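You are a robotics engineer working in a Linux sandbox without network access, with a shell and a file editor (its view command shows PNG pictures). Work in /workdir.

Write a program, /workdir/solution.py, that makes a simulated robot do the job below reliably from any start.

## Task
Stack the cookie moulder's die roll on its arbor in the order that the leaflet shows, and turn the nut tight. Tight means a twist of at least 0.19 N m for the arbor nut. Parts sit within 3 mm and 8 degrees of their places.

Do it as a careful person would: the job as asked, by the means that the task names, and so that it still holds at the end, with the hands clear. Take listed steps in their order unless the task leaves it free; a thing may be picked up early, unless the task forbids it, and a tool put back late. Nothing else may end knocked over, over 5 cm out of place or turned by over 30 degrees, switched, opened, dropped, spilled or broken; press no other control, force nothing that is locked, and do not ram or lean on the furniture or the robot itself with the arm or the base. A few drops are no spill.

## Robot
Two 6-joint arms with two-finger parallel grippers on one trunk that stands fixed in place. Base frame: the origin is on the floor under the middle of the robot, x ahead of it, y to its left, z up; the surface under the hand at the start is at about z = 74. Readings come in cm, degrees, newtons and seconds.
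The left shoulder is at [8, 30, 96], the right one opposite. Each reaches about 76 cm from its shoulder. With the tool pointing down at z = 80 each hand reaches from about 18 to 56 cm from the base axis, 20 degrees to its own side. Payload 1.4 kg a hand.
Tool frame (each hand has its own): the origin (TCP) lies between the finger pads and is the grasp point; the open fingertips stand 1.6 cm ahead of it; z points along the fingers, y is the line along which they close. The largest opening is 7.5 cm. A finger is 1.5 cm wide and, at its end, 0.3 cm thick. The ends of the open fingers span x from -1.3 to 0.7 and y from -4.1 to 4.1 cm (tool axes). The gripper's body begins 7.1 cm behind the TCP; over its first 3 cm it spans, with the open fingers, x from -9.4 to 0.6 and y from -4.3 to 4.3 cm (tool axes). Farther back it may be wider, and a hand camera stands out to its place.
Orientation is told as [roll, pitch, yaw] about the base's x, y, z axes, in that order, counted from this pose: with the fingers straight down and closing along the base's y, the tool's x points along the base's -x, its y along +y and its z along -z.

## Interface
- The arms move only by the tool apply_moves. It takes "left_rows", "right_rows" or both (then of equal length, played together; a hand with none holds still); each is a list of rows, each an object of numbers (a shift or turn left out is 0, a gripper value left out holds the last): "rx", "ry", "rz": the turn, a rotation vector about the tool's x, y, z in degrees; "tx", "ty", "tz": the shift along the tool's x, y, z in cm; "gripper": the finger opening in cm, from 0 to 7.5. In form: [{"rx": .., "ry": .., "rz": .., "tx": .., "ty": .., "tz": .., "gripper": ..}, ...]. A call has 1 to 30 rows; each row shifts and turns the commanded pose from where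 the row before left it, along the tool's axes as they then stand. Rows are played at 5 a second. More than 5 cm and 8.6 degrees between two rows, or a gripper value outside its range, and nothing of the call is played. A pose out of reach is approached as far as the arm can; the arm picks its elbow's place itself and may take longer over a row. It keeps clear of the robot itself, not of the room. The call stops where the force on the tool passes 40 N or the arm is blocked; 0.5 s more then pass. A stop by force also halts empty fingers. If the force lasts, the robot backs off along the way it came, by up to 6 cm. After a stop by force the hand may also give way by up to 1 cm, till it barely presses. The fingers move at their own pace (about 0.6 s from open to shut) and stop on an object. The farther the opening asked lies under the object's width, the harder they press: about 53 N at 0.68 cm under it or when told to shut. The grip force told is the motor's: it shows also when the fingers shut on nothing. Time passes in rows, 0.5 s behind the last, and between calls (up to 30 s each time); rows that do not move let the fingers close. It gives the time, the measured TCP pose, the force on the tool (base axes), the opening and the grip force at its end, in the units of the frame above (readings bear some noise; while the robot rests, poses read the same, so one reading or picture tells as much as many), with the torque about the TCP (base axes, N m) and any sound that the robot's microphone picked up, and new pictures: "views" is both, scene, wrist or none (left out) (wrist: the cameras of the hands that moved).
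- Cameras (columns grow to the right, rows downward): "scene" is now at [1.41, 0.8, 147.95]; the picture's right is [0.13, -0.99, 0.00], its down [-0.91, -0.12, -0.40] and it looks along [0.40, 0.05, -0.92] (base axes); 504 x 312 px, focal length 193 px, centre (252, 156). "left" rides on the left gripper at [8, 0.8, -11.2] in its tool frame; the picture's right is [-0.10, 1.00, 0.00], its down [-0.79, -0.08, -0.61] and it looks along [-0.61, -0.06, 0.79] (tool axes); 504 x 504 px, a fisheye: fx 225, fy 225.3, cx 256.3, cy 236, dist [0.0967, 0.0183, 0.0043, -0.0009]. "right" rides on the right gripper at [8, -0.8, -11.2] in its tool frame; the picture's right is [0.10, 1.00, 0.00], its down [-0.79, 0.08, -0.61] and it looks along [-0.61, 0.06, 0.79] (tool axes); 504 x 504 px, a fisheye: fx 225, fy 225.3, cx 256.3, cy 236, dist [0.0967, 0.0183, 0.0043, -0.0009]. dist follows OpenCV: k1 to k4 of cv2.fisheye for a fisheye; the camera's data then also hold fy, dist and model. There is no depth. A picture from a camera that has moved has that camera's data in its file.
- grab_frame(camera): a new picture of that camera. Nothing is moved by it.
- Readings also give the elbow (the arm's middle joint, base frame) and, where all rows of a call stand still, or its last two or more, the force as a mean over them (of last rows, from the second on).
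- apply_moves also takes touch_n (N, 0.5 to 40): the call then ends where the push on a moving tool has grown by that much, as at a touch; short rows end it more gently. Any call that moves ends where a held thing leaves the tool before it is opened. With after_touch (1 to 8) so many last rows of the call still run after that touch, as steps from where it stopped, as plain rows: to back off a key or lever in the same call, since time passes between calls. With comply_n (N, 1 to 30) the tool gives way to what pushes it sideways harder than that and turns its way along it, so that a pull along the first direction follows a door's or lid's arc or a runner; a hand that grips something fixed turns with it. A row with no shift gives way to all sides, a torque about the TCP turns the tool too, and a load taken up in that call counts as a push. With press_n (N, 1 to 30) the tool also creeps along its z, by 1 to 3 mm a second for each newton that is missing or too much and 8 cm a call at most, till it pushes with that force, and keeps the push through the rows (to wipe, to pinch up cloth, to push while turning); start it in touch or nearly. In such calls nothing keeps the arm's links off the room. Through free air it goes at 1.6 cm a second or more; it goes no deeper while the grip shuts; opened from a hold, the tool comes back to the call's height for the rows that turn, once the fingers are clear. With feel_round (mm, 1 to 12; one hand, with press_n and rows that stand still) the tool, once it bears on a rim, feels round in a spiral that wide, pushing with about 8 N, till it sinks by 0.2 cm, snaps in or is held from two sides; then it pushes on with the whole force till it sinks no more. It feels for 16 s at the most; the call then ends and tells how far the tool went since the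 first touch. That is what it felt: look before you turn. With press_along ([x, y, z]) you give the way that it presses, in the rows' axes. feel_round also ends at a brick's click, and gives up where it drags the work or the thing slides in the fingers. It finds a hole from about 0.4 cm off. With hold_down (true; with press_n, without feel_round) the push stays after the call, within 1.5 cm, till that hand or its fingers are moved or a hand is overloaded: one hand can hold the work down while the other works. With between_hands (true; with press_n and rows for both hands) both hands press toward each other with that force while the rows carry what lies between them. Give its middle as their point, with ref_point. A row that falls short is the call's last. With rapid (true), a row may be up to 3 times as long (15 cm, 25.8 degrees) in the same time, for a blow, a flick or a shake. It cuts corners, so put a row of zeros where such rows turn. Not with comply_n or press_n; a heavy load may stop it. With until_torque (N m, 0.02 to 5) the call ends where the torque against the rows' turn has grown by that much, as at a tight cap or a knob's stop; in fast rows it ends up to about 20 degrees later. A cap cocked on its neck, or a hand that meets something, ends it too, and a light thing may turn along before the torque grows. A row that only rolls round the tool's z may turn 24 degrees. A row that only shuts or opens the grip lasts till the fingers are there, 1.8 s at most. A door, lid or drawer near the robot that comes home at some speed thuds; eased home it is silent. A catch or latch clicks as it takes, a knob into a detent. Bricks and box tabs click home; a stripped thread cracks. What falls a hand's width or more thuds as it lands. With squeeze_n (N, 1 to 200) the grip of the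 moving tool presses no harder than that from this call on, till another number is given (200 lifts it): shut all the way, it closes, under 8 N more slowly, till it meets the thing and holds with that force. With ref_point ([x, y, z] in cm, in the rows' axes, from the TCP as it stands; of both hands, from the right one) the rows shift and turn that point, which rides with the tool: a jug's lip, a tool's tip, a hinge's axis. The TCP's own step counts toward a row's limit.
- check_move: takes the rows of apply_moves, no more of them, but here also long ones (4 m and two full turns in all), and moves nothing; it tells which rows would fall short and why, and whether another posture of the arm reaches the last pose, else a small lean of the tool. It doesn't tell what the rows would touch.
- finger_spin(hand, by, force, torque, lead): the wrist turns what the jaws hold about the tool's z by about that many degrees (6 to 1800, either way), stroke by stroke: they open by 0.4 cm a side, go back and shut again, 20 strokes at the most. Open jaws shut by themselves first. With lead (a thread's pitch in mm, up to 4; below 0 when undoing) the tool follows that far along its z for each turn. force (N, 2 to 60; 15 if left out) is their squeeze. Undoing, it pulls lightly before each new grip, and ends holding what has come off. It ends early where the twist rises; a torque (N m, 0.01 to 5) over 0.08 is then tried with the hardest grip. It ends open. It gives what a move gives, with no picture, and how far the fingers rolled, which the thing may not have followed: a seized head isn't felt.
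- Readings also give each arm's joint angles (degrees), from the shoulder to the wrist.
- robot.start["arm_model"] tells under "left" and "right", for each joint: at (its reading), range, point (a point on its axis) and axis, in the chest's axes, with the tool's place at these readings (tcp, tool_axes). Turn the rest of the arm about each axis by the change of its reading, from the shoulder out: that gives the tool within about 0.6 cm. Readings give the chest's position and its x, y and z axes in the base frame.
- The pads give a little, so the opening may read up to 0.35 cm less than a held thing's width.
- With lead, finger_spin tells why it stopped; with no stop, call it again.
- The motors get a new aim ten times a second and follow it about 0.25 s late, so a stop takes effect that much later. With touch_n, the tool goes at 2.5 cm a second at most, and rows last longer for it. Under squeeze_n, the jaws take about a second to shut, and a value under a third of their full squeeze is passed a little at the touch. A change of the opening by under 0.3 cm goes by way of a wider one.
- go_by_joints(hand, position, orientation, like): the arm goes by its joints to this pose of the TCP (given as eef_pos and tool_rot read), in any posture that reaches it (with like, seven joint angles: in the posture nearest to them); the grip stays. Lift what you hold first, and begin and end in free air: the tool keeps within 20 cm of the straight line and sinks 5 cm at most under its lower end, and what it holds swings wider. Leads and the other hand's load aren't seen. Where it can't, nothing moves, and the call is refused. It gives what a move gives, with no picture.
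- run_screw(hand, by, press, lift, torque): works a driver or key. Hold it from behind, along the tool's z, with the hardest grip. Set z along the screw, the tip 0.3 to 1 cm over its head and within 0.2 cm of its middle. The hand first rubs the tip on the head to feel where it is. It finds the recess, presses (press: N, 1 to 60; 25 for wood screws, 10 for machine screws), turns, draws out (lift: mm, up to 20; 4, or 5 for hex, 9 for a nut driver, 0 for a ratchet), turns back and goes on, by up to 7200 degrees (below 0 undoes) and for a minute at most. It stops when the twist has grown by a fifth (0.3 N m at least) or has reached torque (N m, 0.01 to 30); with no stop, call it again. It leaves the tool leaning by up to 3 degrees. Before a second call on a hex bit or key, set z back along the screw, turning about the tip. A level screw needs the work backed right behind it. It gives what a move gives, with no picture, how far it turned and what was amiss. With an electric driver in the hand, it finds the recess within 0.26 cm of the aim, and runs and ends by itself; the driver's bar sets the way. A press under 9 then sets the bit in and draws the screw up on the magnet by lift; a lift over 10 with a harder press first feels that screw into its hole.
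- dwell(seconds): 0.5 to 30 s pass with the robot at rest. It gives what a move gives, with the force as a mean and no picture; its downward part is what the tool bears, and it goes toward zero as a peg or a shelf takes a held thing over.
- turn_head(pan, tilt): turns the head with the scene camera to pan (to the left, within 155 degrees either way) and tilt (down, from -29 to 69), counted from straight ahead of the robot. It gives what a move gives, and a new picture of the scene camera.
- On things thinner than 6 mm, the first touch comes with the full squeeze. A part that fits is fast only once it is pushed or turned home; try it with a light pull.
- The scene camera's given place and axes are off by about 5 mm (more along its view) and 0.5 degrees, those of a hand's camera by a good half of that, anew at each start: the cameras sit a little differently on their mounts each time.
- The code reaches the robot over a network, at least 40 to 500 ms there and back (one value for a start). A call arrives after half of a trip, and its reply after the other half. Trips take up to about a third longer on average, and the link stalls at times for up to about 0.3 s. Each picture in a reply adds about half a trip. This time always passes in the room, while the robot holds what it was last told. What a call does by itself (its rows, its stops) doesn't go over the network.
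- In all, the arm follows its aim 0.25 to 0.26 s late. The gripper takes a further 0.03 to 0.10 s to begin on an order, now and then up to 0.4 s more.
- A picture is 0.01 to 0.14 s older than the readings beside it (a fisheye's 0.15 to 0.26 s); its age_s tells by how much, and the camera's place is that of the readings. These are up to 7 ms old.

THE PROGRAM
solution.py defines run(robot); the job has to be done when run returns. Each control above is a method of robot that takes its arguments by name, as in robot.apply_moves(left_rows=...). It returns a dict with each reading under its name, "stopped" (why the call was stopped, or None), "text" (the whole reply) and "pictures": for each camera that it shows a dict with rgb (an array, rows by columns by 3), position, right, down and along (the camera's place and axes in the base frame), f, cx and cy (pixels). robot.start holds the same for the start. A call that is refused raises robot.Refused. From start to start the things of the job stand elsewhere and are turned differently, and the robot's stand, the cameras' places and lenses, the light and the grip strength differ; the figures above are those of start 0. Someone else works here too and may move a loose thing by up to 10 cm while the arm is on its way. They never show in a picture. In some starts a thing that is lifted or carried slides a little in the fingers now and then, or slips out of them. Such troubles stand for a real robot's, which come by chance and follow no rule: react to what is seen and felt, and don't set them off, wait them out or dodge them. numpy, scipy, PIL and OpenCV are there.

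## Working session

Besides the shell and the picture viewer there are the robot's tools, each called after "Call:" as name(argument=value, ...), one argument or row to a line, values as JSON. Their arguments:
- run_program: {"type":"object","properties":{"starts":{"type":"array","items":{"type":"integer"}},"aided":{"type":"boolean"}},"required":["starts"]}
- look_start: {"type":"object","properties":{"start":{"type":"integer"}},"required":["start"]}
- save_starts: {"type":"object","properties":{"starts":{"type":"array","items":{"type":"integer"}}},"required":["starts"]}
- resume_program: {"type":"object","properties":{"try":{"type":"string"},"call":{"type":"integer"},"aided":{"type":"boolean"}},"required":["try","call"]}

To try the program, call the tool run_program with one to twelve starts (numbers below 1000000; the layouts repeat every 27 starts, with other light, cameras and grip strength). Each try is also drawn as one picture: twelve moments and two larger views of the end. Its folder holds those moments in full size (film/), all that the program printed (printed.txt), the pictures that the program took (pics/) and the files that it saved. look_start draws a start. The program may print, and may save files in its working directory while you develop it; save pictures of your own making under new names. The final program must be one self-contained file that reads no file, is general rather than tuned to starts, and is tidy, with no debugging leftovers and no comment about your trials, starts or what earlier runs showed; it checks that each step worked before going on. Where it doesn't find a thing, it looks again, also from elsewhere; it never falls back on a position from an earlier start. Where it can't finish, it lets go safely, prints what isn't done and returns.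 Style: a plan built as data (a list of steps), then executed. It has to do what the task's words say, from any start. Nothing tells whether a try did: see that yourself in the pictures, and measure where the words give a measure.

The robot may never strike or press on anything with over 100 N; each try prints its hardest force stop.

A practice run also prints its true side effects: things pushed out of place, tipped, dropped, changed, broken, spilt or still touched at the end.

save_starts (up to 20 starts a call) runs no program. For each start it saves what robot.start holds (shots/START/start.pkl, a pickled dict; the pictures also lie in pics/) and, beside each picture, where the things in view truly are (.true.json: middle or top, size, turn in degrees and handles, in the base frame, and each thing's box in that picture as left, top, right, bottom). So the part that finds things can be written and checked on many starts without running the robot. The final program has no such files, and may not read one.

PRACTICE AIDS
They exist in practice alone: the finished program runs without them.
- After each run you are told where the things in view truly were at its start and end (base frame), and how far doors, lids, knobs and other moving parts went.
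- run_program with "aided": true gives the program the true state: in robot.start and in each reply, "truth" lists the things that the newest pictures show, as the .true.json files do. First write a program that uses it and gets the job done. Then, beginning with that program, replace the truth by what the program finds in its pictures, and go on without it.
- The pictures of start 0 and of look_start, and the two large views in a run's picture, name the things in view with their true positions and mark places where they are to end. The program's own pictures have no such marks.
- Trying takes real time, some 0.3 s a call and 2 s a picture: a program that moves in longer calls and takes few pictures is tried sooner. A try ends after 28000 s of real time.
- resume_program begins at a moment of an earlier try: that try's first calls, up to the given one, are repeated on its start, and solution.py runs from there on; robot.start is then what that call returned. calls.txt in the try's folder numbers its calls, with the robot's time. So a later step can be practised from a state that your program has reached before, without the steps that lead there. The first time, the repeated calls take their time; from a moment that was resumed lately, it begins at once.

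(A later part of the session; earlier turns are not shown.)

```bash
cd /workdir && cat src/70_job.py
```

```text
# ---------------------------------------------------------------- the job's steps

Grasp = namedtuple("Grasp", "cost arm thing azimuth tilt opening")
Stroke = namedtuple("Stroke", "cost arm grip yaws")

FINGERTIP = np.array([(0.7, 0, 1.5), (-0.1, 0, 1.6)])
NUT_RESTS = STUD_TOP - 0.7      # the nut's height on the stud before its thread takes
AWKWARD = 9.5                   # the cost of a grasp that is too close for comfort
TIGHT = 0.3                     # N m beyond the joints' friction; the task asks for 0.19


def grasp_pose(part, pose, azimuth, tilt):
    """The tool's pose on a level part: fingers at its rim, leaning `tilt` from the `azimuth` side."""
    facing_way = turn(np.asarray(azimuth, float)[..., None] * Z) @ turn(-tilt * Y) @ FINGERS_DOWN
    depth = min(part.height - max(part.under, 0.2), 2.0)
    pinch = np.array([-0.1, 0, 1.1]) if depth < 1.5 else np.array([-0.3, 0, 0.5])
    lowest = carry(turn(-tilt * Y) @ FINGERS_DOWN, FINGERTIP - pinch)[:, 2].min()
    return shift(pose[:3, 3] + (part.height - depth - lowest) * Z) @ facing_way @ shift(-pinch)


def opening_for(part):
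    return min(2 * part.radius + 2.2, OPEN)


def hover_height(part, grip):
    """How high a held part has to be for the hand's camera to see the stud's tip under it."""
    eye = carry(inverse(grip), CAMERA)
    return STUD_TOP + 0.5 + (part.radius + STUD_RADIUS) * eye[2] / (length(eye[:2]) - part.radius)


def longest_run(flags):
    """The slice of the longest stretch of true flags."""
    edges = np.flatnonzero(np.diff(np.r_[0, flags, 0])).reshape(-1, 2)
    return slice(*max(edges, key=np.ptp, default=(0, 0)))


class Job:
    def __init__(self, robot):
        self.robot, self.bench = robot, None
        self.arms = [Arm(robot, side) for side in SIDES]
        self.order, self.pan = [], 0
        self.spots, self.mistaken, self.failed = [], [], []
        self.surveyed = False

    # -------- getting about

    def travel(self, arm, goal):
        """Take the arm to these joint angles, clear of everything."""
        for margin in (3.0, 2.0, 1.2, 0.4):
            way = self.bench.route(arm.side, arm.angles, goal, arm.opening, arm.load, margin)
            if way is not None:
                return arm.sweep(way)
        raise Trouble(f"there is no free way for the {arm.side} arm")

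    def park(self, but=None):
        for arm in self.arms:
            if arm is not but and not arm.parked:
                self.travel(arm, PARKED + arm.offset)

    def call_up(self, arm):
        """Make room for this arm, and see that its readings are corrected."""
        self.park(but=arm)
        if not arm.sighted and self.lookout(arm, 0) is not None:
            self.view_arbor(arm, 0)

    def on_arbor(self, grip, height, yaw):
        """The tool's pose that holds a part on the arbor's axis."""
        return self.bench.arbor @ shift(height * Z) @ turn(np.asarray(yaw, float)[..., None] * Z) @ inverse(grip)

    def held_at(self, arm, grip):
        """The pose in the arbor's frame of what is held with this grip."""
        return inverse(self.bench.arbor) @ arm.tool @ grip

    def arbor_costs(self, side, part, grip, yaws):
        """How awkward it is to put a part on at each of these yaws."""
        hover, low = (angles_for(side, self.on_arbor(grip, height, yaws))
                      for height in (hover_height(part, grip), STUD_TOP - 6))
        room = np.minimum(leeway(hover), leeway(low))
        return np.where(room < 4, np.inf, 0.02 * np.abs(hover[:, 5]) + 20 / np.maximum(room, 1))

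    # -------- looking

    def head_view(self, pan):
        return Picture(self.robot.turn_head(pan=pan, tilt=62)["pictures"]["scene"])

    def sight_arbor(self, arm, picture):
        """Correct the arm's readings, and the picture's pose, by where the picture shows the arbor."""
        for rough in ((False, True) if arm.sighted else (True,)):
            fit = fit_arbor(picture, self.bench.arbor, self.bench.stack, rough)
            if fit.found > 0.5:
                arm.offset = angles_for(arm.side, self.bench.arbor @ inverse(fit.pose) @ arm.tool) - arm.read
                arm.sighted, picture.pose = True, arm.tool @ arm.mount.pose
                return picture
        raise Trouble("the arbor is not to be made out")

    def sight_load(self, arm, picture):
        """See how the part sits in the fingers."""
        part, grip = arm.load
        middle, axes = shift(part.height / 2 * Z), grip[:3, :3]
        slides = shift(grid(span(0.9, 0.1), span(0.1, 0.1), span(0.9, 0.1)) @ axes)
        tips = middle @ turn(span(12, 4)[:, None] * axes[1]) @ inverse(middle)
        fit = fit_part(picture, part, arm.tool @ grip, (slides @ tips[:, None]).reshape(-1, 4, 4), (3, 3, 3, 0.5, 0.5, 0.5))
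        if fit.found < 0.5:
            raise Trouble(f"the {part.name} is not to be made out in the hand")
        arm.load = Load(part, inverse(arm.tool) @ fit.pose)
        hide_part(picture, part, fit.pose)

    def sight_loose(self, arm, thing, reach):
        """The pose of a loose part before the hand, sought within `reach` of where it was."""
        offsets = shift(grid(span(reach, 0.15), span(reach, 0.15), span(0.6, 0.6)))
        fit = fit_part(arm.look(), thing.part, thing.pose, offsets, (0.7, 0.7, 1, 2, 2, 1))
        if fit.found < 0.55:
            self.mistaken.append(thing)
            raise Trouble(f"the {thing.part.name} is not where it was")
        return fit.pose

    def lookout(self, arm, aside):
        """Joint angles from which the hand's camera overlooks the arbor, or None."""
        foot = self.bench.arbor[:3, 3]
        facing_way = shift(foot + (STUD_TOP + 5) * Z) @ turn(heading(foot - shoulder(arm.side)) * Z)
        for tilt in (20, 25, 30, 35, 40, 45):
            angles = angles_for(arm.side, facing_way @ shift([-2, aside, 0]) @ turn(-3 * aside * Z) @ turn(-tilt * Y)
                                @ FINGERS_DOWN)
            if leeway(angles) > 5 and self.bench.clearance(arm.side, angles)[0] > 2:
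                return angles
        return None

    def view_arbor(self, arm, aside):
        self.travel(arm, self.lookout(arm, aside))
        return self.sight_arbor(arm, arm.look())

    def hand_views(self):
        """Pictures of the arbor and the bench round it from the hands, the nearer hand first."""
        for arm in sorted(self.arms, key=lambda arm: length(arm.tool[:3, 3] - self.bench.arbor[:3, 3])):
            for aside in (0, 12, -12):
                if self.lookout(arm, aside) is not None:
                    self.park(but=arm)
                    try:
                        yield self.view_arbor(arm, aside)
                    except Stopped:
                        raise
                    except Trouble:
                        continue

    def clear_view(self):
        for arm in self.arms:
            arm.anchor()
            arm.glide(shift(max(BENCH_Z + STUD_TOP + 5 - arm.tool[2, 3], 0) * Z) @ arm.tool, 2.5)
            arm.sweep([arm.angles, PARKED])

    def find_kit(self):
        """Find the arbor and the leaflet behind it, and read the order of the parts."""
        for self.pan in (0, -25, 25, -55, 55):
            picture = self.head_view(self.pan)
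            leaflet = find_leaflet(picture, find_arbor(picture, np.arange(-90, 90, 5)).pose)
            arbor = find_arbor(picture, heading(leaflet.pose[:2, 0]) + span(4, 2))
            rings = read_leaflet(picture, leaflet.pose)
            if arbor.found > 0.65 and leaflet.found > 0.42 and rings:
                self.bench = Bench(arbor.pose, leaflet.pose)
                self.order = [part for _, part in sorted({**PANELS, **rings}.items())]
                return
        raise Trouble("the arbor and its leaflet are not to be found")

    def survey(self):
        """Find the parts that are still loose; where the next one doesn't show, look from the hands too."""
        wanted, sightings = self.order[len(self.bench.stack):], []
        self.park()
        for picture in chain([self.head_view(self.pan)], self.hand_views()):
            for count, part in enumerate(self.bench.stack):
                hide_part(picture, part, self.bench.arbor @ shift(seat(self.bench.stack[:count]) * Z))
            for score, thing in find_parts(picture, self.bench):
                misses = sum(other.part is thing.part and apart(thing, other) < 1.5 for other in self.mistaken)
                sightings.append(Sighting(score - 0.2 * misses, thing))
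            chosen = choose_parts(sightings, wanted)
            self.bench.loose = [sighting.thing for sighting in chosen]
            if any(thing.part is wanted[0] and score > SURE_SCORE for score, thing in chosen):
                break
        if not any(thing.part is wanted[0] for thing in self.bench.loose):
            raise Trouble(f"the {wanted[0].name} is not to be found")
        self.spots = self.spots or [thing.pose[:2, 3] for thing in self.bench.loose]
        self.surveyed = True

    # -------- picking up and setting down

    def grasps(self, bench, thing, for_arbor=True):
        """The ways to take a loose part, and with `for_arbor` only those in which it can go on the arbor."""
        part, pose = thing
        for arm, tilt in product(self.arms, range(10, 46, 5)):
            azimuths = heading(pose[:3, 3] - shoulder(arm.side)) + span(100, 5)
            tools = grasp_pose(part, pose, azimuths, tilt)
            postures = np.array([angles_for(arm.side, tools @ shift(-back * Z)) for back in (0, 3.5, 7)])
            rooms = leeway(postures).min(0)
            costs = 0.1 * abs(tilt - 20) + 0.015 * np.abs(postures[0, :, 5]) + 20 / np.maximum(rooms, 1)
            if for_arbor:
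                costs += np.sort(self.arbor_costs(arm.side, part, inverse(tools[0]) @ pose, span(180, 10)))[5]
            usable = (rooms > 4) & (costs < np.inf)
            if not usable.any():
                continue
            camera_gap = carry(tools[0], CAMERA_BALL[:3])[2] - CAMERA_BALL[3] - BENCH_Z
            for opening, cramp in ((opening_for(part), 0), (2 * part.radius + 1.2, 1.5)):
                gaps = np.min([bench.clearance(arm.side, angles[usable], opening, but=thing, floor=0)
                               for angles in postures], 0)
                for azimuth, cost, gap in zip(azimuths[usable], costs[usable], np.minimum(gaps, camera_gap)):
                    if gap > -0.3:
                        yield Grasp(cost + cramp + 6 / np.clip(gap + 0.4, 0.1, 4), arm, thing, azimuth, tilt, opening)

    def best_grasp(self, things, for_arbor):
        """The handiest grasp on one of these things, by an arm that is at work and unlike those that failed."""
        def burden(grasp):
            alike = sum(other.arm is grasp.arm and apart(other.thing, grasp.thing) < 2
                        and abs(other.azimuth - grasp.azimuth) < 25 for other in self.failed)
            return grasp.cost + 3 * alike + 1.5 * grasp.arm.parked

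        return min((grasp for thing in things for grasp in self.grasps(self.bench, thing, for_arbor)),
                   key=burden, default=None)

    def hardship(self, thing):
        """The cost of the best grasp on a loose part by the time its turn has come."""
        turn_of_part = len(self.order) - 1 - self.order[::-1].index(thing.part)
        later = Bench(self.bench.arbor, self.bench.leaflet, self.order[:turn_of_part])
        return min((grasp.cost for grasp in self.grasps(later, thing)), default=np.inf)

    def make_room(self):
        """Move the parts that the growing stack would wall in to where they can be got at."""
        for _ in range(3):
            if not self.surveyed:
                self.survey()
            grasp = self.best_grasp([thing for thing in self.bench.loose if self.hardship(thing) > AWKWARD], False)
            if grasp is None or grasp.cost > self.hardship(grasp.thing) - 3:
                return
            self.set_down(self.pick(grasp))

    def fetch(self, part):
        """Pick a part up for the arbor, first moving it if it lies where that can't be done."""
        for _ in range(2):
            if not self.surveyed or not any(thing.part is part for thing in self.bench.loose):
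                self.survey()
            things = [thing for thing in self.bench.loose if thing.part is part]
            grasp = self.best_grasp(things, True)
            if grasp:
                return self.pick(grasp)
            grasp = self.best_grasp(things, False)
            if grasp:
                self.set_down(self.pick(grasp))
        raise Trouble(f"neither hand can get at the {part.name}")

    def pick(self, grasp):
        _, arm, thing, azimuth, tilt, opening = grasp
        part, pose = thing
        self.call_up(arm)
        self.failed.append(grasp)
        arm.grip(opening)
        self.travel(arm, angles_for(arm.side, grasp_pose(part, pose, azimuth, tilt) @ shift(-7 * Z)))
        pose = self.sight_loose(arm, thing, 2.5)
        arm.glide(grasp_pose(part, pose, azimuth, tilt) @ shift(-2.5 * Z), 1.5, free=True)
        pose = self.sight_loose(arm, Loose(part, pose), 0.6)
        goal = grasp_pose(part, pose, azimuth, tilt)
        arm.glide(shift(0.1 * Z) @ goal, 0.7)
        arm.settle(goal, 0.15, 2)
        grip = inverse(arm.tool) @ pose
        grip[1, 3] = 0
        arm.grip(0, squeeze_n=40)
        if not arm.holds(part):
            raise Trouble(f"the fingers missed the {part.name}")
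        arm.load = Load(part, grip)
        self.bench.loose = [other for other in self.bench.loose if other is not thing]
        arm.glide(shift(1.5 * Z) @ arm.tool @ shift(-5 * Z), 1.0)
        self.failed.pop()
        return arm

    def set_down(self, arm):
        """Set the held part on a free piece of the bench, one from which it can go on the arbor if there is any."""
        part, grip = arm.load
        ways = []
        for one, other in combinations_with_replacement(self.spots, 2):
            place = standing(*(one + other) / 2)
            tools = place @ turn(span(180, 15)[:, None] * Z) @ inverse(grip)
            low, high = (angles_for(arm.side, shift(rise * Z) @ tools) for rise in (0, 5))
            gaps = self.bench.clearance(arm.side, low, opening_for(part), arm.load, floor=0)
            rooms = np.minimum(np.minimum(leeway(low), leeway(high)) / 6, gaps)
            if rooms.max() > 1:
                ways.append((12 / rooms.max(), Loose(part, place), tools[np.argmax(rooms)]))
        if not ways:
            raise Trouble(f"there is no room to set the {part.name} down")
        ways = sorted(ways, key=lambda way: way[0])[:12]
        tool = min(ways, key=lambda way: way[0] + min(self.hardship(way[1]), 99))[2]
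        self.travel(arm, angles_for(arm.side, shift(5 * Z) @ tool))
        arm.glide(shift(-0.3 * Z) @ tool, 0.5)
        self.bench.loose.append(Loose(part, arm.tool @ grip))
        arm.load, self.surveyed = None, False
        arm.grip(opening_for(part))
        arm.glide(shift(5 * Z) @ tool, 1.5)

    # -------- putting parts on

    def hover(self, arm):
        """Bring the held part over the stud, and tell the yaw at which it is to go on."""
        part = arm.load.part
        yaws = np.arange(30, 360, 60) if part.hexed else span(180, 5)
        yaw = yaws[np.argmin(self.arbor_costs(arm.side, part, arm.load.grip, yaws))]
        self.travel(arm, arm.checked(self.on_arbor(arm.load.grip, hover_height(*arm.load), yaw)))
        for _ in range(4):
            picture = arm.look()
            self.sight_load(arm, picture)
            self.sight_arbor(arm, picture)
            goal = self.on_arbor(arm.load.grip, hover_height(*arm.load), yaw)
            away = inverse(goal) @ arm.tool
            if length(away[:3, 3]) < 0.7 and length(turn_of(away)) < 2.5:
                return yaw
            arm.glide(goal, free=True)
        raise Trouble(f"the {part.name} does not come to rest over the stud")

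    def slide_on(self, arm):
        """Lead the held part down the shaft as far as the hand can go, and let it slide home."""
        yaw = self.hover(arm)
        part, grip = arm.load
        arm.glide(self.on_arbor(grip, STUD_TOP + 0.6, yaw), 0.6, free=True)
        arm.settle(self.on_arbor(grip, STUD_TOP + 0.4, yaw), 0.12, 4)
        heights, tip = np.arange(STUD_TOP, 0, -0.1), carry(self.bench.arbor, STUD_TOP * Z)
        clear = [carry(inverse(self.on_arbor(grip, height, yaw)), tip)[2] > -6.1 for height in heights]
        lowest = max(heights[clear].min(), seat(self.bench.stack) + 0.1)
        for height in np.linspace(STUD_TOP, lowest, math.ceil((STUD_TOP - lowest) / 1.4) + 1)[1:]:
            for twist in (0, 0, 4, -4, 8, -8, 14, -14):
                arm.glide(self.on_arbor(grip, height, yaw + twist), 0.45)
                if self.held_at(arm, grip)[2, 3] < height + 0.6:
                    break
            else:
                raise Trouble(f"the {part.name} sticks on the arbor")
        self.leave_on(arm)
        arm.grip(opening_for(part))
        arm.glide(self.on_arbor(grip, STUD_TOP + 4, yaw), 1.5)

    def start_nut(self, arm):
        """Set the nut on the stud and turn it till its thread has taken."""
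        yaw = self.hover(arm)
        grip = arm.load.grip
        arm.glide(self.on_arbor(grip, STUD_TOP + 0.6, yaw), 0.5, free=True)
        arm.settle(self.on_arbor(grip, STUD_TOP + 0.4, yaw), 0.07, 8)
        for aside in 0.2 * np.array([0 * X, 0 * X, X, Y, -X, -Y]):
            arm.glide(shift(aside) @ self.on_arbor(grip, NUT_RESTS - 0.2, yaw), 0.2)
            if self.held_at(arm, grip)[2, 3] < NUT_RESTS + 0.3:
                break
        else:
            raise Trouble("the nut does not go onto the stud")
        self.leave_on(arm)
        path = angles_for(arm.side, self.on_arbor(grip, NUT_RESTS - 0.1, yaw - np.arange(0, 91, 7.5)))
        path = path[:max(np.cumprod(leeway(path) > 3).sum(), 1)]
        arm.follow(path)
        arm.grip(opening_for(NUT))
        arm.glide(shift(3 * Z) @ arm.tool)

    def leave_on(self, arm):
        self.bench.stack.append(arm.load.part)
        arm.load = None

    def stacked_height(self, arm=None):
        """How high on the arbor its last part is seen, first by this arm from where it is; None if nowhere."""
        pictures = self.hand_views()
        if arm:
            with suppress(Trouble):
                pictures = chain([self.sight_arbor(arm, arm.look())], pictures)
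        for picture in islice(pictures, 3):
            fit = fit_stacked(picture, self.bench.arbor, self.bench.stack)
            if fit.found > 0.55:
                return (inverse(self.bench.arbor) @ fit.pose)[2, 3]
        return None

    def put_on(self, panel_number):
        """Put the part of one of the leaflet's panels on the arbor, and see that it is there."""
        stack, below = self.bench.stack, self.order[:panel_number - 2]
        part, arm = self.order[len(below)], None
        if len(stack) == len(below):
            arm = next((arm for arm in self.arms if arm.load), None) or self.fetch(part)
            (self.start_nut if part is NUT else self.slide_on)(arm)
        height = self.stacked_height(None if part is NUT else arm)
        if height is None:
            stack.pop()
            raise Trouble(f"the {part.name} is not on the arbor")
        if height > (NUT_RESTS if part is NUT else seat(below)) + 0.45:
            raise Trouble(f"the {part.name} has not gone home")

    # -------- turning the nut

    def strokes(self, height):
        """The ways to turn the nut: with which arm and grip, and through which yaws."""
        yaws = np.arange(270, -270, -7.5)
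        for arm in self.arms:
            for tilt in range(10, 46, 5):
                grip = inverse(grasp_pose(NUT, np.eye(4), 0, tilt))
                low, high = (angles_for(arm.side, self.on_arbor(grip, height + rise, yaws)) for rise in (-1, 3))
                room = np.minimum(leeway(low), leeway(high))
                free = longest_run((room > 6) & (self.bench.clearance(arm.side, low) > 0.3))
                spare = max(free.stop - free.start - 24, 0)
                chosen = yaws[free][spare // 2:][:24]
                if len(chosen) > 5:
                    yield Stroke(0.1 * abs(tilt - 15) + 240 / len(chosen) + 20 / room[free].max(), arm, grip, chosen)

    def tighten(self):
        """Turn the nut down stroke by stroke till it is tight, and see that it sits on the collar."""
        home, height = seat(self.bench.stack[:-1]), self.stacked_height()
        stroke = min(self.strokes(height or home), key=lambda stroke: stroke.cost, default=None)
        if height is None or stroke is None:
            raise Trouble("the nut is out of sight or reach")
        _, arm, grip, yaws = stroke
        middle, opening = len(yaws) // 2, 2 * NUT.radius + 1.5
        self.call_up(arm)
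        arm.grip(opening)
        self.travel(arm, angles_for(arm.side, self.on_arbor(grip, STUD_TOP + 3.5, yaws[middle])))
        self.sight_arbor(arm, arm.look())
        arm.glide(self.on_arbor(grip, height + 0.1, yaws[middle]), 0.6, free=True)
        arm.settle(self.on_arbor(grip, height, yaws[middle]), 0.12, 4)
        back = yaws[middle::-1]
        for _ in range(int(10 * 360 / np.ptp(yaws))):
            arm.follow(arm.checked(self.on_arbor(grip, height, back)), free=True, opening=opening)
            height = max(height - PITCH * np.ptp(yaws) / 360, home)
            try:
                arm.follow(arm.checked(self.on_arbor(grip, height, yaws)), opening=0, squeeze_n=35, until_torque=0.25)
                resists = arm.torque[2] > TIGHT
            except Stopped:
                resists = True
            if not arm.holds(NUT):
                raise Trouble("the fingers missed the nut")
            if resists and self.nut_is_tight(arm, grip, height, opening):
                break
            yaw = heading(self.held_at(arm, grip)[:2, 0])
            back = yaws[np.argmin(np.abs(wrap(yaws - yaw)))::-1]
        else:
            raise Trouble("the nut does not come tight")
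        arm.grip(opening)
        arm.glide(shift(4 * Z) @ arm.tool)
        height = self.stacked_height()
        if height is None or height > home + 0.35:
            raise Trouble("the nut does not sit on the collar")

    def nut_is_tight(self, arm, grip, height, opening):
        """Compare the twist of a short turn with open fingers to that of one with the nut in them."""
        arm.grip(opening)
        arm.anchor()
        yaw = heading(self.held_at(arm, grip)[:2, 0])
        arm.follow(arm.checked(self.on_arbor(grip, height, yaw + np.array([5, 10, 14, 11, 8]))))
        idle = arm.torque[2]
        arm.follow(arm.checked(self.on_arbor(grip, height, yaw + np.array([6, 4, 2, 0]))), opening=0, squeeze_n=35)
        return arm.torque[2] - idle > TIGHT

    # -------- when a step goes wrong

    def recover(self, keep_hold):
        """Bring both hands into free air, with a held part only if `keep_hold`, and look anew."""
        self.surveyed = False
        for arm in self.arms:
            if arm.load:
                part, grip = arm.load
                held = self.held_at(arm, grip)
                over_arbor = length(held[:2, 3]) < 1.5
                if arm.holds(part):
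                    arm.anchor()
                    if over_arbor and held[2, 3] < STUD_TOP + 2:
                        arm.glide(self.on_arbor(grip, STUD_TOP + 2.5, heading(held[:2, 0])), 0.7)
                    if not keep_hold:
                        self.set_down(arm)
                    continue
                if over_arbor:
                    self.leave_on(arm)
                arm.load = None
            arm.grip(max(arm.opening, opening_for(COLLAR)))
            arm.anchor()


# ---------------------------------------------------------------- the plan

Step = namedtuple("Step", "name action arguments", defaults=[()])

PLAN = [Step("take the hands out of the head's view", Job.clear_view),
        Step("find the arbor and read the leaflet", Job.find_kit),
        Step("find the loose parts", Job.survey),
        Step("free the parts that the stack would wall in", Job.make_room),
        *(Step(f"put on the part of panel {number}", Job.put_on, (number,)) for number in range(2, 11)),
        Step("turn the nut tight", Job.tighten),
        Step("take the hands clear", Job.park)]
TRIES = 6


def run(robot):
    job = Job(robot)
    for done, step in enumerate(PLAN):
        for attempt in range(TRIES):
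            try:
                if attempt:
                    job.recover(keep_hold=attempt % 2 == 1)
                step.action(job, *step.arguments)
                break
            except (Trouble, robot.Refused) as trouble:
                print(f"{step.name}: {trouble}")
        else:
            with suppress(Trouble, robot.Refused):
                job.recover(keep_hold=False)
                job.park()
            print("Not done:", "; ".join(step.name for step in PLAN[done:]))
            return
    print("The die roll is stacked and its nut is tight.")
```

```bash
cd /workdir && cat src/45_survey.py dev/harness.py dev/show.py dev/t11.py dev/t14.py dev/resume.py dev/mk.sh; ls runs | tail -20
```

```text
# ---------------------------------------------------------------- the view from the head

CELL = 0.25     # the mesh of the bench's map
LEAST_SCORE, SURE_SCORE = 0.4, 0.66

Sighting = namedtuple("Sighting", "score thing")


def bench_map(picture, xs, ys, height):
    """The log colours that the picture shows on a level plane over the bench."""
    points = grid(xs, ys, [BENCH_Z + height]).reshape(len(xs), len(ys), 3)
    return np.log(picture.colours(points) + 12), points


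def peaks(score, count):
    """The cells of the highest local peaks."""
    cells = np.argwhere(score == maximum_filter(score, 13))
    return cells[np.argsort(-score[tuple(cells.T)])[:count]]


def find_arbor(picture, yaws):
    """The arbor is a dark plate with four bright bolts and a bright boss."""
    colours, points = bench_map(picture, np.arange(15, 85, CELL), np.arange(-65, 65, CELL), PLATE_TOP + 0.3)
    grey, steps, scores = np.ascontiguousarray(colours.min(-1)), span(6.5, CELL), []
    for yaw in yaws:
        local = np.abs(carry(turn(-yaw * Z), grid(steps, steps, [0]))[:, :2])
        bright = (length(local - BOLT_HALF) < BOLT_RADIUS + 0.1) | (length(local) < BOSS_RADIUS - 0.2)
        model = np.where(bright, 0.6, np.where((local < PLATE_HALF).all(-1), -0.4, 0)).reshape(len(steps), -1)
        model = cv2.GaussianBlur(model.astype(np.float32), (0, 0), 1)
        scores.append(np.pad(cv2.matchTemplate(grey, model, cv2.TM_CCOEFF_NORMED), len(steps) // 2))
    scores, fits = np.array(scores), []
    for row, column in peaks(scores.max(0), 6):
        start = standing(*points[row, column, :2], yaws[np.argmax(scores[:, row, column])])
        pose = picture.fit(lambda eye: foot_outline(eye, []), start, (0.01, 0.01, 2, 1, 1, 0.01),
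                           reaches=(1.5, 1.2, 1.2)).pose
        edges = picture.scores(foot_outline(picture.eye(pose), []), pose[None], 0.5)[0]
        fits.append(Fit(standing(*pose[:2, 3], heading(pose[:2, 0])), edges + scores[:, row, column].max()))
    return max(fits, key=lambda fit: fit.found)


def on_leaflet(spots):
    """Points of the leaflet's frame, from how far left of its middle and up its sheet they are."""
    return carry(turn(LEAFLET_LEAN * Y), np.c_[np.zeros(len(spots)), spots])


def panel(number):
    """The middle of the part that one of the leaflet's twelve panels shows."""
    return np.array([15.3 - 10.2 * ((number - 1) % 4), 22.9 - 8.6 * ((number - 1) // 4)])


def find_leaflet(picture, arbor):
    """The leaflet is told by its blank margins and the dark figures that every kit's leaflet has."""
    frame = grid([-3.2, 0, 3.2], [-3.6, -0.9, 1.8])
    dark = np.concatenate([panel(12) + np.delete(frame, 4, 0), panel(2) + grid([-1.6, 0, 1.6], [0]),
                           panel(9) + grid([-1.6, 0, 1.6], [0]), panel(11) + grid([0], [-3.5, -2, 1, 2]),
                           [panel(1) - [0, 3.3], panel(10)]])
    blank = np.concatenate([panel(number) + grid([-3.3, 3.3], [-1, 0.7]) for number in range(1, 12)]
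                           + [panel(12) + grid([-4.7, 4.7], [-2.5, 0.7])])
    spots = on_leaflet(np.concatenate([dark, blank]))

    def best(poses):
        grey = np.concatenate([np.log(picture.colours(carry(batch, spots)).mean(-1) + 12)
                               for batch in np.array_split(poses, len(poses) // 5000 + 1)])
        paper = np.median(grey[:, len(dark):], 1)[:, None]
        scores = (np.clip(paper - grey[:, :len(dark)], -0.3, 0.6).mean(1)
                  - np.minimum(np.abs(paper - grey[:, len(dark):]), 0.5).mean(1))
        return Fit(poses[np.argmax(scores)], scores.max())

    sides = np.array([yaw for yaw in range(0, 360, 90) if (arbor @ turn(yaw * Z))[0, 0] > 0.1])
    yaws = (sides[:, None] + span(12, 2)).reshape(-1, 1)
    rough = best((arbor @ turn(yaws * Z)[:, None] @ shift(grid(np.arange(6, 28), span(20, 1), [0]))).reshape(-1, 4, 4))
    spins = turn(span(2, 0.5)[:, None] * Z)[:, None]
    return best((rough.pose @ spins @ shift(grid(span(1, 0.25), span(1, 0.25), [0]))).reshape(-1, 4, 4))


def tint(colour):
    """How blue, green, red and yellow a log colour is."""
    red, green, blue = np.moveaxis(colour, -1, 0)
    return {BLUE: blue - red - np.maximum(green - blue, 0) * 3, GREEN: 2 * green - red - blue - np.maximum(
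        np.maximum(red, blue) - green + 0.1, 0) * 5, COLLAR: red - green - np.abs(green - blue),
            NUT: green - blue - np.maximum(red - green - 0.35, 0) - np.maximum(green - red, 0) * 5}


def read_leaflet(picture, leaflet):
    """Which die ring each of the leaflet's ring panels shows."""
    tints = {}
    for number in RING_PANELS:
        ring, paper = (np.log(np.median(picture.colours(carry(leaflet, on_leaflet(panel(number) + spots))), 0) + 12)
                       for spots in (grid(span(1.2, 0.6), span(0.8, 0.4)), grid([-3.3, 3.3], span(1, 0.5))))
        tints[number] = tint(ring - paper)
    shown = {max(tints, key=lambda number: tints[number][ring]): ring for ring in (BLUE, GREEN)}
    if len(shown) < 2 or any(tints[number][ring] < 0.25 for number, ring in shown.items()):
        return None
    return {number: shown.get(number, WHITE) for number in RING_PANELS}


def find_parts(picture, bench):
    """Everything near the arbor that looks like a loose part: the nut is a yellow or bright spot, the rest show a hole."""
    foot = bench.arbor[:3, 3]
    colours, points = bench_map(picture, foot[0] + span(48, CELL), foot[1] + span(48, CELL), 2.0)
    behind, aside, _ = np.moveaxis(carry(inverse(bench.leaflet), points), -1, 0)
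    away = length((points - foot)[..., :2])
    allowed = (away < 48) & (behind < np.where(np.abs(aside) < 21.5, -0.5, 8)) & picture.sees(points)
    bare = np.median(colours[allowed & (away < 20)], 0)
    grey = cv2.GaussianBlur(colours.max(-1), (0, 0), 0.8)
    cues = [(round_about(grey, 1.3)[3] - grey, 45, (GEAR, SPACER, BLUE, WHITE, GREEN, COLLAR))]
    for shine, count in ((np.maximum(tint(colours - bare)[NUT], 0), 6), (grey, 20)):
        cues.append((cv2.GaussianBlur(shine, (0, 0), 3) - round_about(shine, 2.6)[8], count, (NUT,)))
    found = []
    for cue, count, parts in cues:
        for row, column in peaks(np.where(allowed, cue, -1), count):
            sight = points[row, column] - picture.pose[:3, 3]
            for part in parts:
                pose = standing(*(points[row, column] + sight * (part.height - 2.0) / sight[2])[:2])
                poses = pose @ shift(grid(span(0.625, 0.125), span(0.625, 0.125), [0]))
                edges = picture.scores(part_outline(part, picture.eye(pose), turned=False), poses, 0.5)
                pose = poses[np.argmax(edges)]
                if length(pose[:2, 3] - foot[:2]) > 3.5:
                    score = edges.max() + likeness(picture, part, pose, bare) + min(cue[row, column], 0.3)
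                    found.append(Sighting(score, Loose(part, pose)))
    return found


def round_about(values, radius):
    """For each cell of a map, twelve values on a circle round it, from the least up."""
    steps = np.round(corners_round(radius / CELL, np.arange(0, 360, 30), 0)[:, :2]).astype(int)
    return np.sort([np.roll(values, step, (0, 1)) for step in steps], 0)


def likeness(picture, part, pose, bare):
    """How well the colours of a face and of the bench round it fit this part (0 at best)."""
    face, around = (np.log(picture.colours(carry(pose, corners_round(radius, np.arange(0, 360, 15), z))) + 12) - bare
                    for radius, z in (((part.face + part.bore) / 2 + 0.1, part.height), (part.radius + 1.6, 0.5)))
    tints, light = tint(np.median(face, 0)), np.median(face) - np.median(around)
    if part is NUT:
        miss = max(0.25 - tints[NUT], 0)
    elif part in tints:
        miss = 2 * max(0.35 - tints[part], 0)
    else:
        miss = 2 * max(max(tints.values()) - 0.15, 0) + 2 * max(
            {GEAR: light + 0.2, SPACER: -0.3 - light, WHITE: 0.25 - light}[part], 0)
    return -miss - 2 * max(np.median(np.ptp(around, axis=1)) - 0.12, 0)


def choose_parts(sightings, wanted):
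    """The sightings that best make up the wanted parts, no two in one place."""
    places = []
    for sighting in sorted(sightings, key=lambda sighting: -sighting.score):
        if sighting.score > LEAST_SCORE:
            place = next((place for place in places if apart(place[0].thing, sighting.thing) < 3.3), None)
            if place:
                place.append(sighting)
            else:
                places.append([sighting])
    table = [[next((sighting for sighting in place if sighting.thing.part is part), Sighting(0, None))
              for part in wanted] for place in places]
    scores = np.reshape([sighting.score for row in table for sighting in row], (len(places), len(wanted)))
    chosen = (table[row][column] for row, column in zip(*linear_sum_assignment(-scores)))
    return [sighting for sighting in chosen if sighting.thing]


def apart(thing, other):
    return length(thing.pose[:2, 3] - other.pose[:2, 3])


# ======== development harness
import pickle as _pk, builtins as _bi, traceback as _tb, time as _time
np.set_printoptions(suppress=True, linewidth=200, precision=2)
LOG, TRACE = [], []
class Tap:
    def __init__(s, robot): s._r = robot; s.start = robot.start; s.Refused = robot.Refused; s.n = 0; s.last = robot.start; s.truth = robot.start.get('truth')
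    def __getattr__(s, name):
        f = getattr(s._r, name)
        def g(**k):
            r = f(**k); s.n += 1
            if 't' in r: s.last = r
            if r.get('truth'): s.truth = r['truth']
            LOG.append(('call', s.n, name, {a: b for a, b in k.items() if 'rows' not in a}, dict(r)))
            odd = [l for l in r['text'].splitlines() if l and not l.startswith(('t:', 'left_', 'right_', 'chest', 'head', 'left joints', 'right joints', 'truth'))]
            if r.get('stopped') or odd: say('NOTE', r.get('stopped'), str(odd)[:300])
            return r
        return g
TAP = None
def say(*a):
    TRACE.append(' '.join(['#%d %.0fs' % (TAP.n, TAP.last['t'])] + [('%.2f' % x if isinstance(x, (float, np.floating)) else str(x)) for x in a]))
def print(*a):
    say('PRINT', *a); _bi.print(TRACE[-1].replace('PRINT ', '')[:160])
_fp, _fa, _fs, _cp = fit_part, fit_arbor, fit_stacked, choose_parts
def fit_part(picture, part, expected, offsets, doubt):
    f = _fp(picture, part, expected, offsets, doubt)
    LOG.append(('part', TAP.n, picture.pose, picture.clear.astype(bool), part.name, expected, f))
    say('  fit', part.name, f.found, 'd', f.pose[:3, 3] - expected[:3, 3], turn_of(f.pose @ inverse(expected)).round(1))
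    return f
def fit_stacked(picture, arbor, stack):
    f = _fs(picture, arbor, stack)
    LOG.append(('part', TAP.n, picture.pose, picture.clear.astype(bool), stack[-1].name, arbor, f))
    say('  SEAT', stack[-1].name, f.found, 'dh', (inverse(arbor) @ f.pose)[2, 3] - seat(stack[:-1]))
    return f
def fit_arbor(picture, expected, stack, rough):
    f = _fa(picture, expected, stack, rough)
    LOG.append(('arbor', TAP.n, picture.pose, picture.clear.astype(bool), [p.name for p in stack], expected, f))
    say('  fit arbor', rough, f.found, 'tip d', carry(f.pose, STUD_TOP * Z) - carry(expected, STUD_TOP * Z), turn_of(f.pose @ inverse(expected)).round(1))
    return f
def choose_parts(s, w):
    c = _cp(s, w); say('SURVEY', *['%s %.2f %s' % (t.part.name[:5], k, t.pose[:2, 3].round(1)) for k, t in c]); return c
def save():
    out = []
    for e in LOG:
        if e[0] in ('part', 'arbor'): e = (*e[:3], np.packbits(e[3]), *e[4:6], tuple(e[6]))
        elif e[0] == 'call':
            r = dict(e[4]); r['pictures'] = {c: {a: (cv2.imencode('.png', b)[1] if a == 'rgb' else b) for a, b in p.items()} for c, p in r.get('pictures', {}).items()}
            e = (*e[:4], r)
        out.append(e)
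    _pk.dump(out, open('log.pkl', 'wb')); open('trace.txt', 'w').write('\n'.join(TRACE) + '\n')
def _wrap(cls, name, before=None, after=None):
    f = getattr(cls, name)
    def g(self, *a, **k):
        n = TAP.n
        if before: before(self, *a, **k)
        r = f(self, *a, **k)
        if after: after(self, n, r, *a, **k)
        return r
    setattr(cls, name, g)
for _n in ('glide', 'settle'):
    _wrap(Arm, _n, after=lambda s, n, r, goal, *a, _n=_n, **k: say(' ', _n, TAP.n - n, goal[:3, 3].round(1), 'err', s.tool[:3, 3] - goal[:3, 3], turn_of(s.tool @ inverse(goal)).round(1), 'F', s.force, 'w', s.opening))
_wrap(Arm, 'follow', after=lambda s, n, r, path, **k: 'opening' in k and say('  stroke', k['opening'], 'err', s.tool[:3, 3] - tool_at(s.side, path[-1])[:3, 3], turn_of(s.tool @ inverse(tool_at(s.side, path[-1]))).round(1), 'F', s.force, 'T', s.torque, 'w', s.opening))
_wrap(Arm, 'sweep', after=lambda s, n, r, way: say('  sweep', s.side, len(way), s.tool[:3, 3].round(1), 'err', s.tool[:3, 3] - tool_at(s.side, way[-1])[:3, 3], 'F', s.force, 'w', s.opening))
_wrap(Arm, 'grip', after=lambda s, n, r, o, **k: say('  grip', float(o), s.opening, TAP.last[s.side + '_finger_force'], 'F', s.force))
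_wrap(Job, 'pick', before=lambda s, g: say('PICK', g.thing.part.name, g.thing.pose[:2, 3], g.arm.side, 'cost', g.cost, 'az', g.azimuth, 'tilt', g.tilt, g.opening))
_wrap(Job, 'set_down', before=lambda s, a: say('SET DOWN'))
_wrap(Job, 'recover', before=lambda s, **k: say('RECOVER', k))
_wrap(Job, 'nut_is_tight', after=lambda s, n, r, arm, *a: say('TIGHT?', r, arm.torque))
KINDS = {p.name: p for p in (GEAR, SPACER, BLUE, WHITE, GREEN, COLLAR, NUT)}
_call = Arm.call
def call(self, rows, **k):
    before = self.read
    try: return _call(self, rows, **k)
    finally: LOG.append(('aim', TAP.n, self.side, len(rows), self.aim, before, self.read, self.offset))
Arm.call = call
def checkpoint(job, index):
    b = job.bench
    if b: LOG.append(('state', TAP.n, index, dict(arbor=b.arbor, leaflet=b.leaflet, stack=[p.name for p in b.stack], loose=[(t.part.name, t.pose) for t in b.loose],
        order=[p.name for p in job.order], pan=job.pan, spots=job.spots, surveyed=job.surveyed,
        arms=[dict(a.__dict__, robot=None, mount=tuple(a.mount), load=a.load and (a.load.part.name, a.load.grip)) for a in job.arms])))
    say('STEP', index, _PLAN[index].name)
def restore(job, robot):
    state = STATE; job.robot = robot; b = job.bench = Bench(state['arbor'], state['leaflet'], [KINDS[n] for n in state['stack']]); job.arms = []
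    b.loose = [Loose(KINDS[n], T) for n, T in state['loose']]; job.mistaken, job.failed = [], []
    job.order, job.pan, job.spots, job.surveyed = [KINDS[n] for n in state['order']], state['pan'], state['spots'], state['surveyed']
    for d in state['arms']:
        a = Arm.__new__(Arm); a.__dict__.update(d, robot=robot, mount=Fit(*d['mount']), load=d['load'] and Load(KINDS[d['load'][0]], d['load'][1])); job.arms.append(a)
_PLAN, _run = PLAN, run
PLAN = [Step(s.name, (lambda job, *a, i=i, s=s: (checkpoint(job, i), getattr(Job, s.action.__name__)(job, *a))), s.arguments) for i, s in enumerate(_PLAN)]
def run(robot):
    global TAP
    TAP = Tap(robot)
    try: _run(TAP)
    except Exception: print('CRASH'); _bi.print(_tb.format_exc()[-900:]); say(_tb.format_exc())
    finally: save()
# usage: show.py RUN n1 n2 ... [-h half] [-s scale] [-c cols]: pictures of these calls with the fits laid over
exec(open('dev/tv.py').read())
import argparse
def load(run):
    run=str(run)
    d=glob.glob('runs/%03d_start%s'%(int(run.split(':')[0]),(run.split(':')+['*'])[1]))[0]; L=pickle.load(open(d+'/log.pkl','rb')); calls={e[1]:e for e in L if e[0]=='call'}
    return L,calls
def shot_of(calls,n):
    k=max(m for m in calls if m<=n and calls[m][4].get('pictures'))
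    s=dict(next(iter(calls[k][4]['pictures'].values()))); s['rgb']=cv2.imdecode(s['rgb'],1); return s
def pic_of(calls,e):
    p=Picture(shot_of(calls,e[1]),e[2]); p.clear=np.unpackbits(e[3])[:p.clear.size].reshape(p.clear.shape).copy(); return p
if __name__=='__main__':
    ap=argparse.ArgumentParser(); ap.add_argument('run'); ap.add_argument('n',nargs='*'); ap.add_argument('-H',type=int,default=110); ap.add_argument('-s',type=int,default=3); ap.add_argument('-c',type=int,default=2); ap.add_argument('-r',action='store_true'); a=ap.parse_args()
    tiles=[]; cache={}
    for tag in a.n:
        run=a.run+':'+tag.split(':')[0] if ':' in tag else a.run; n=int(tag.split(':')[-1])
        if run not in cache: cache[run]=load(run)
        L,calls=cache[run]
        es=[e for e in L if e[0] in('part','arbor') and e[1]==n]; items=[]
        if not es:
            p=Picture(shot_of(calls,n)); tiles.append(label(draw(p,[],carry(p.pose,[0,0,10]),a.H,a.s),tag)); continue
        for e in es:
            p=pic_of(calls,e); T=e[6][0]; eye=p.eye(T)
            if e[0]=='part': items.append((part_outline(PARTS[e[4]],eye),T)); c=T[:3,3]
            else: st=[PARTS[k] for k in e[4]]; items+=[(foot_outline(eye,st),T),(top_outline(eye,st),T)]; c=carry(T,[0,0,14])
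        tiles.append(label(draw(p,[] if a.r else items,c,a.H,a.s),tag))
    tile(tiles,min(a.c,len(tiles)))
# offline feasibility
exec(open('dev/tv.py').read())
exec(open('src/50_arm.py').read()+open('src/70_job.py').read())
lay=pickle.load(open('dev/layouts.pkl','rb'))
ALL=[GEAR,SPACER,BLUE,SPACER,WHITE,SPACER,GREEN,COLLAR,NUT]
def mkjob(i):
    job=Job.__new__(Job); job.bench=b=Bench(*lay[i][:2]); ls=lay[i][2]; job.order=ALL; job.failed=[]; job.arms=[]
    for side in SIDES:
        a=Arm.__new__(Arm); a.side=side; a.read=PARKED.copy(); a.offset=np.zeros(6); a.load=None; a.opening=7.5; job.arms.append(a)
    b.loose=[Loose(PARTS[n],T) for n,T in ls]
    job.spots=[t.pose[:2,3] for t in b.loose]
    return job
if __name__=='__main__':
  for i in sorted(lay):
    if i>26: continue
    t0=time.time(); job=mkjob(i); b=job.bench; out=[]
    for t in list(b.loose):
        h=job.hardship(t)
        if h>8: g=job.best_grasp([t],False); out.append('[%s %.0f now %s%d:%.0f]'%(t.part.name[:4],h,g.arm.side[0],g.tilt,g.cost))
    for part in ALL:
        th=[t for t in b.loose if t.part is part]; g=job.best_grasp(th,True)
        if g is None: out.append('NONE-'+part.name[:3]+('(%d)'%sum(t.part is part for t in b.loose))+('+' if job.best_grasp(th,False) else '')); b.stack.append(part); continue
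        arm=g.arm
        for o in job.arms:
            if o is not arm: o.read=PARKED.copy()
        tool=grasp_pose(part,g.thing.pose,g.azimuth,g.tilt); pre=angles_for(arm.side,tool@shift(-7*Z)); flag=''
        def go(goal,op):
            global flag
            for m in (3,2,1.2,.4):
                if b.route(arm.side,arm.read,goal,op,arm.load,m) is not None: break
            else: m=-1
            if m<2: flag+='!%g'%m
            arm.read=goal
        go(pre,g.opening); grip=inverse(tool)@g.thing.pose; arm.load=Load(part,grip); b.loose=[t for t in b.loose if t is not g.thing]
        arm.read=angles_for(arm.side,shift(1.5*Z)@tool@shift(-5*Z))
        yaws=np.arange(30,360,60) if part.hexed else span(180,5); c=job.arbor_costs(arm.side,part,grip,yaws); yaw=yaws[np.argmin(c)]
        if np.isinf(c.min()): flag+='Y'
        go(angles_for(arm.side,job.on_arbor(grip,hover_height(part,grip),yaw)),2*part.radius); arm.load=None; b.stack.append(part)
        out.append('%s%d:%.0f%s'%(arm.side[0],g.tilt,g.cost,flag))
    st=min(job.strokes(18.7),key=lambda s:s.cost,default=None)
    print(i,b.arbor[:2,3].round(),*out,'| nut',st and (st.arm.side[0],round(lean(inverse(st.grip)@FINGERS_DOWN)),float(np.ptp(st.yaws))),'look',''.join('x-'[job.lookout(a,k) is None] for a in job.arms for k in (0,12,-12)),'%.0fs'%(time.time()-t0))
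exec(open('dev/show.py').read().split("if __name__")[0])
def load2(name):
    L=pickle.load(open(f'runs/{name}/log.pkl','rb')); return L,{e[1]:e for e in L if e[0]=='call'}
if __name__=='__main__':
  for name,A in (('012_start0',standing(47,-14)),('012_start5',standing(52,1)),('012_start6',standing(52,1)),('012_start24',standing(44.5,-29,-46))):
    L,calls=load2(name); aims={e[1]:e for e in L if e[0]=='aim'}; i=int(name.split('start')[1]); tr=truth(i)
    st=[e for e in L if e[0]=='state'][0][3]; print(name,'head err',st['arbor'][:3,3]-A[:3,3],round(heading(st['arbor'][:2,0])-heading(A[:2,0]),1)); k=0; seen=set()
    for e in L:
        if e[0] in('arbor','part') and e[6][1]>0.7 and e[1] in aims and k<13:
            _,n,side,_,_,_,read,off=aims[e[1]]; tool=tool_at(side,read+off); raw=tool_at(side,read)
            if e[0]=='arbor':
                true=A@inverse(e[6][0])@tool; key=(side,tuple((read/15).round()))
                if key in seen: continue
                seen.add(key); k+=1
                print('  A',n,side[0],'q',read.round(),'raw err',(true[:3,3]-raw[:3,3]).round(1),turn_of(inverse(raw)@true).round(1),'true off',(angles_for(side,true)-read).round(1))
# usage: resume.py RUNDIR STEP [script] : builds solution.py with the job's state at the first try of that step; prints the call number
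import sys,pickle,base64,glob
L=pickle.load(open(f'/workdir/runs/{sys.argv[1]}/log.pkl','rb'))
st=[e for e in L if e[0]=='state' and e[2]==int(sys.argv[2])][0]
src=''.join(open(f).read() for f in sorted(glob.glob('/workdir/src/*.py')))+open('/workdir/dev/harness.py').read()
src+=f"import base64\nSTATE = _pk.loads(base64.b64decode({base64.b64encode(pickle.dumps(st[3]))!r}))\nJob.__init__ = restore\nPLAN = PLAN[{st[2]}:]\n"
if len(sys.argv)>3: src+=open(f'/workdir/dev/{sys.argv[3]}.py').read()
open('/workdir/solution.py','w').write(src); compile(src,'s','exec'); print('resume at call',st[1])
#!/bin/sh
cd /workdir; if [ -z "$1" ]; then cat src/*.py > solution.py; else cat src/*.py dev/harness.py dev/$1.py > solution.py; fi; python3 -m py_compile solution.py && rm -rf __pycache__
008_start0
009_start0
009_start27
010_start0
011_start1
011_start10
011_start2
011_start20
011_start24
011_start3
011_start4
011_start5
011_start6
011_start7
011_start8
011_start9
012_start0
012_start24
012_start5
012_start6
```

```bash
cd /workdir && cat dev/base.py; ls runs/012_start0; wc runs/012_start0/trace.txt; grep -n -i "tight\|Trouble\|stop" runs/012_start0/trace.txt | cut -c1-220 | head -40
```

```text
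import math, time, pickle
import numpy as np
import cv2
from scipy.spatial.transform import Rotation as Rot
R0 = np.diag([-1., 1., -1.])
def rpy2R(rpy): return Rot.from_euler('xyz', rpy, degrees=True).as_matrix() @ R0
def R2rpy(R): return Rot.from_matrix(R @ R0).as_euler('xyz', degrees=True)
LOG=[]
class Bot:
    def __init__(s, robot):
        s.r = robot; s.last = robot.start
        s.cmd = {h: s.pose(h) for h in ('left', 'right')}
    def pose(s, h):
        return np.array(s.last[h+'_eef_pos'], float), rpy2R(s.last[h+'_tool_rot'])
    def note(s, tag, rep):
        if 'left_eef_pos' in rep: s.last = rep
        LOG.append((tag, rep, {h:(p.copy(),R.copy()) for h,(p,R) in s.cmd.items()}))
        return rep
    def rows(s, h, p, R, step=3.0, turn=7.0):
        p0, Ra = s.cmd[h]
        rv = Rot.from_matrix(Ra.T @ R).as_rotvec(degrees=True)
        d = np.asarray(p, float) - p0
        n = max(1, math.ceil(np.linalg.norm(d)/step), math.ceil(np.linalg.norm(rv)/turn))
        dR = Rot.from_rotvec(rv/n, degrees=True).as_matrix()
        out = []; Rk = Ra
        for i in range(n):
            t = Rk.T @ d / n
            out.append(dict(tx=float(t[0]), ty=float(t[1]), tz=float(t[2]), rx=float(rv[0]/n), ry=float(rv[1]/n), rz=float(rv[2]/n)))
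            Rk = Rk @ dR
        return out
    def go(s, h, p, R, step=3.0, turn=7.0, grip=None, tag='go', **kw):
        rows = s.rows(h, p, R, step, turn)
        if grip is not None: rows[0]['gripper'] = grip
        while rows:
            rep = s.r.apply_moves(**{h+'_rows': rows[:30]}, **kw); rows = rows[30:]
        s.cmd[h] = (np.asarray(p, float), R)
        s.note(tag, rep)
        q, Q = s.pose(h)
        print(tag, h, 'cmd', np.round(p,2), np.round(R2rpy(R),1), 'err', np.round(q-p,2), np.round(Rot.from_matrix(Q@R.T).as_rotvec(degrees=True),1), 'F', rep[h+'_contact_force'], 'J', rep[h+'_joint angles'], 't', rep['t'], rep['stopped'])
        return rep
    def grab(s, cam, tag='pic'):
        rep = s.r.grab_frame(camera=cam)
        return s.note(tag, rep)
def save(name='log.pkl'):
    pickle.dump(LOG, open(name, 'wb'))
calls.txt
film
film.png
log.pkl
pics
printed.txt
solution.py
trace.txt
  406  7268 34902 runs/012_start0/trace.txt
85:#78 143s NOTE stopped in row 7 (right hand): the held thing left the tool; the commanded pose is now the measured one ['stopped in row 7 (right hand): the held thing left the tool; the commanded pose is now the measur
86:#78 143s PRINT put on the part of panel 4: the right arm was stopped: stopped in row 7 (right hand): the held thing left the tool; the commanded pose is now the measured one
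214:#200 373s NOTE stopped in row 12 (right hand): the held thing left the tool; the commanded pose is now the measured one ['heard: thud', 'stopped in row 12 (right hand): the held thing left the tool; the commanded pos
215:#200 373s PRINT put on the part of panel 7: the right arm was stopped: stopped in row 12 (right hand): the held thing left the tool; the commanded pose is now the measured one
347:#318 588s STEP 13 turn the nut tight
367:#339 677s NOTE stopped in row 21 (right hand): the torque grew by the amount asked; the commanded pose is now the measured one ['stopped in row 21 (right hand): the torque grew by the amount asked; the commanded pose
370:#343 683s TIGHT? False [ 0.04 -0.07  0.09]
386:#359 786s NOTE stopped in row 20 (right hand): the torque grew by the amount asked; the commanded pose is now the measured one ['stopped in row 20 (right hand): the torque grew by the amount asked; the commanded pose
389:#363 792s TIGHT? False [ 0.15 -0.14  0.25]
395:#369 828s NOTE stopped in row 14 (right hand): the torque grew by the amount asked; the commanded pose is now the measured one ['stopped in row 14 (right hand): the torque grew by the amount asked; the commanded pose
398:#373 835s TIGHT? True [ 0.09 -0.13  0.37]
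406:#378 846s PRINT The die roll is stacked and its nut is tight.
```

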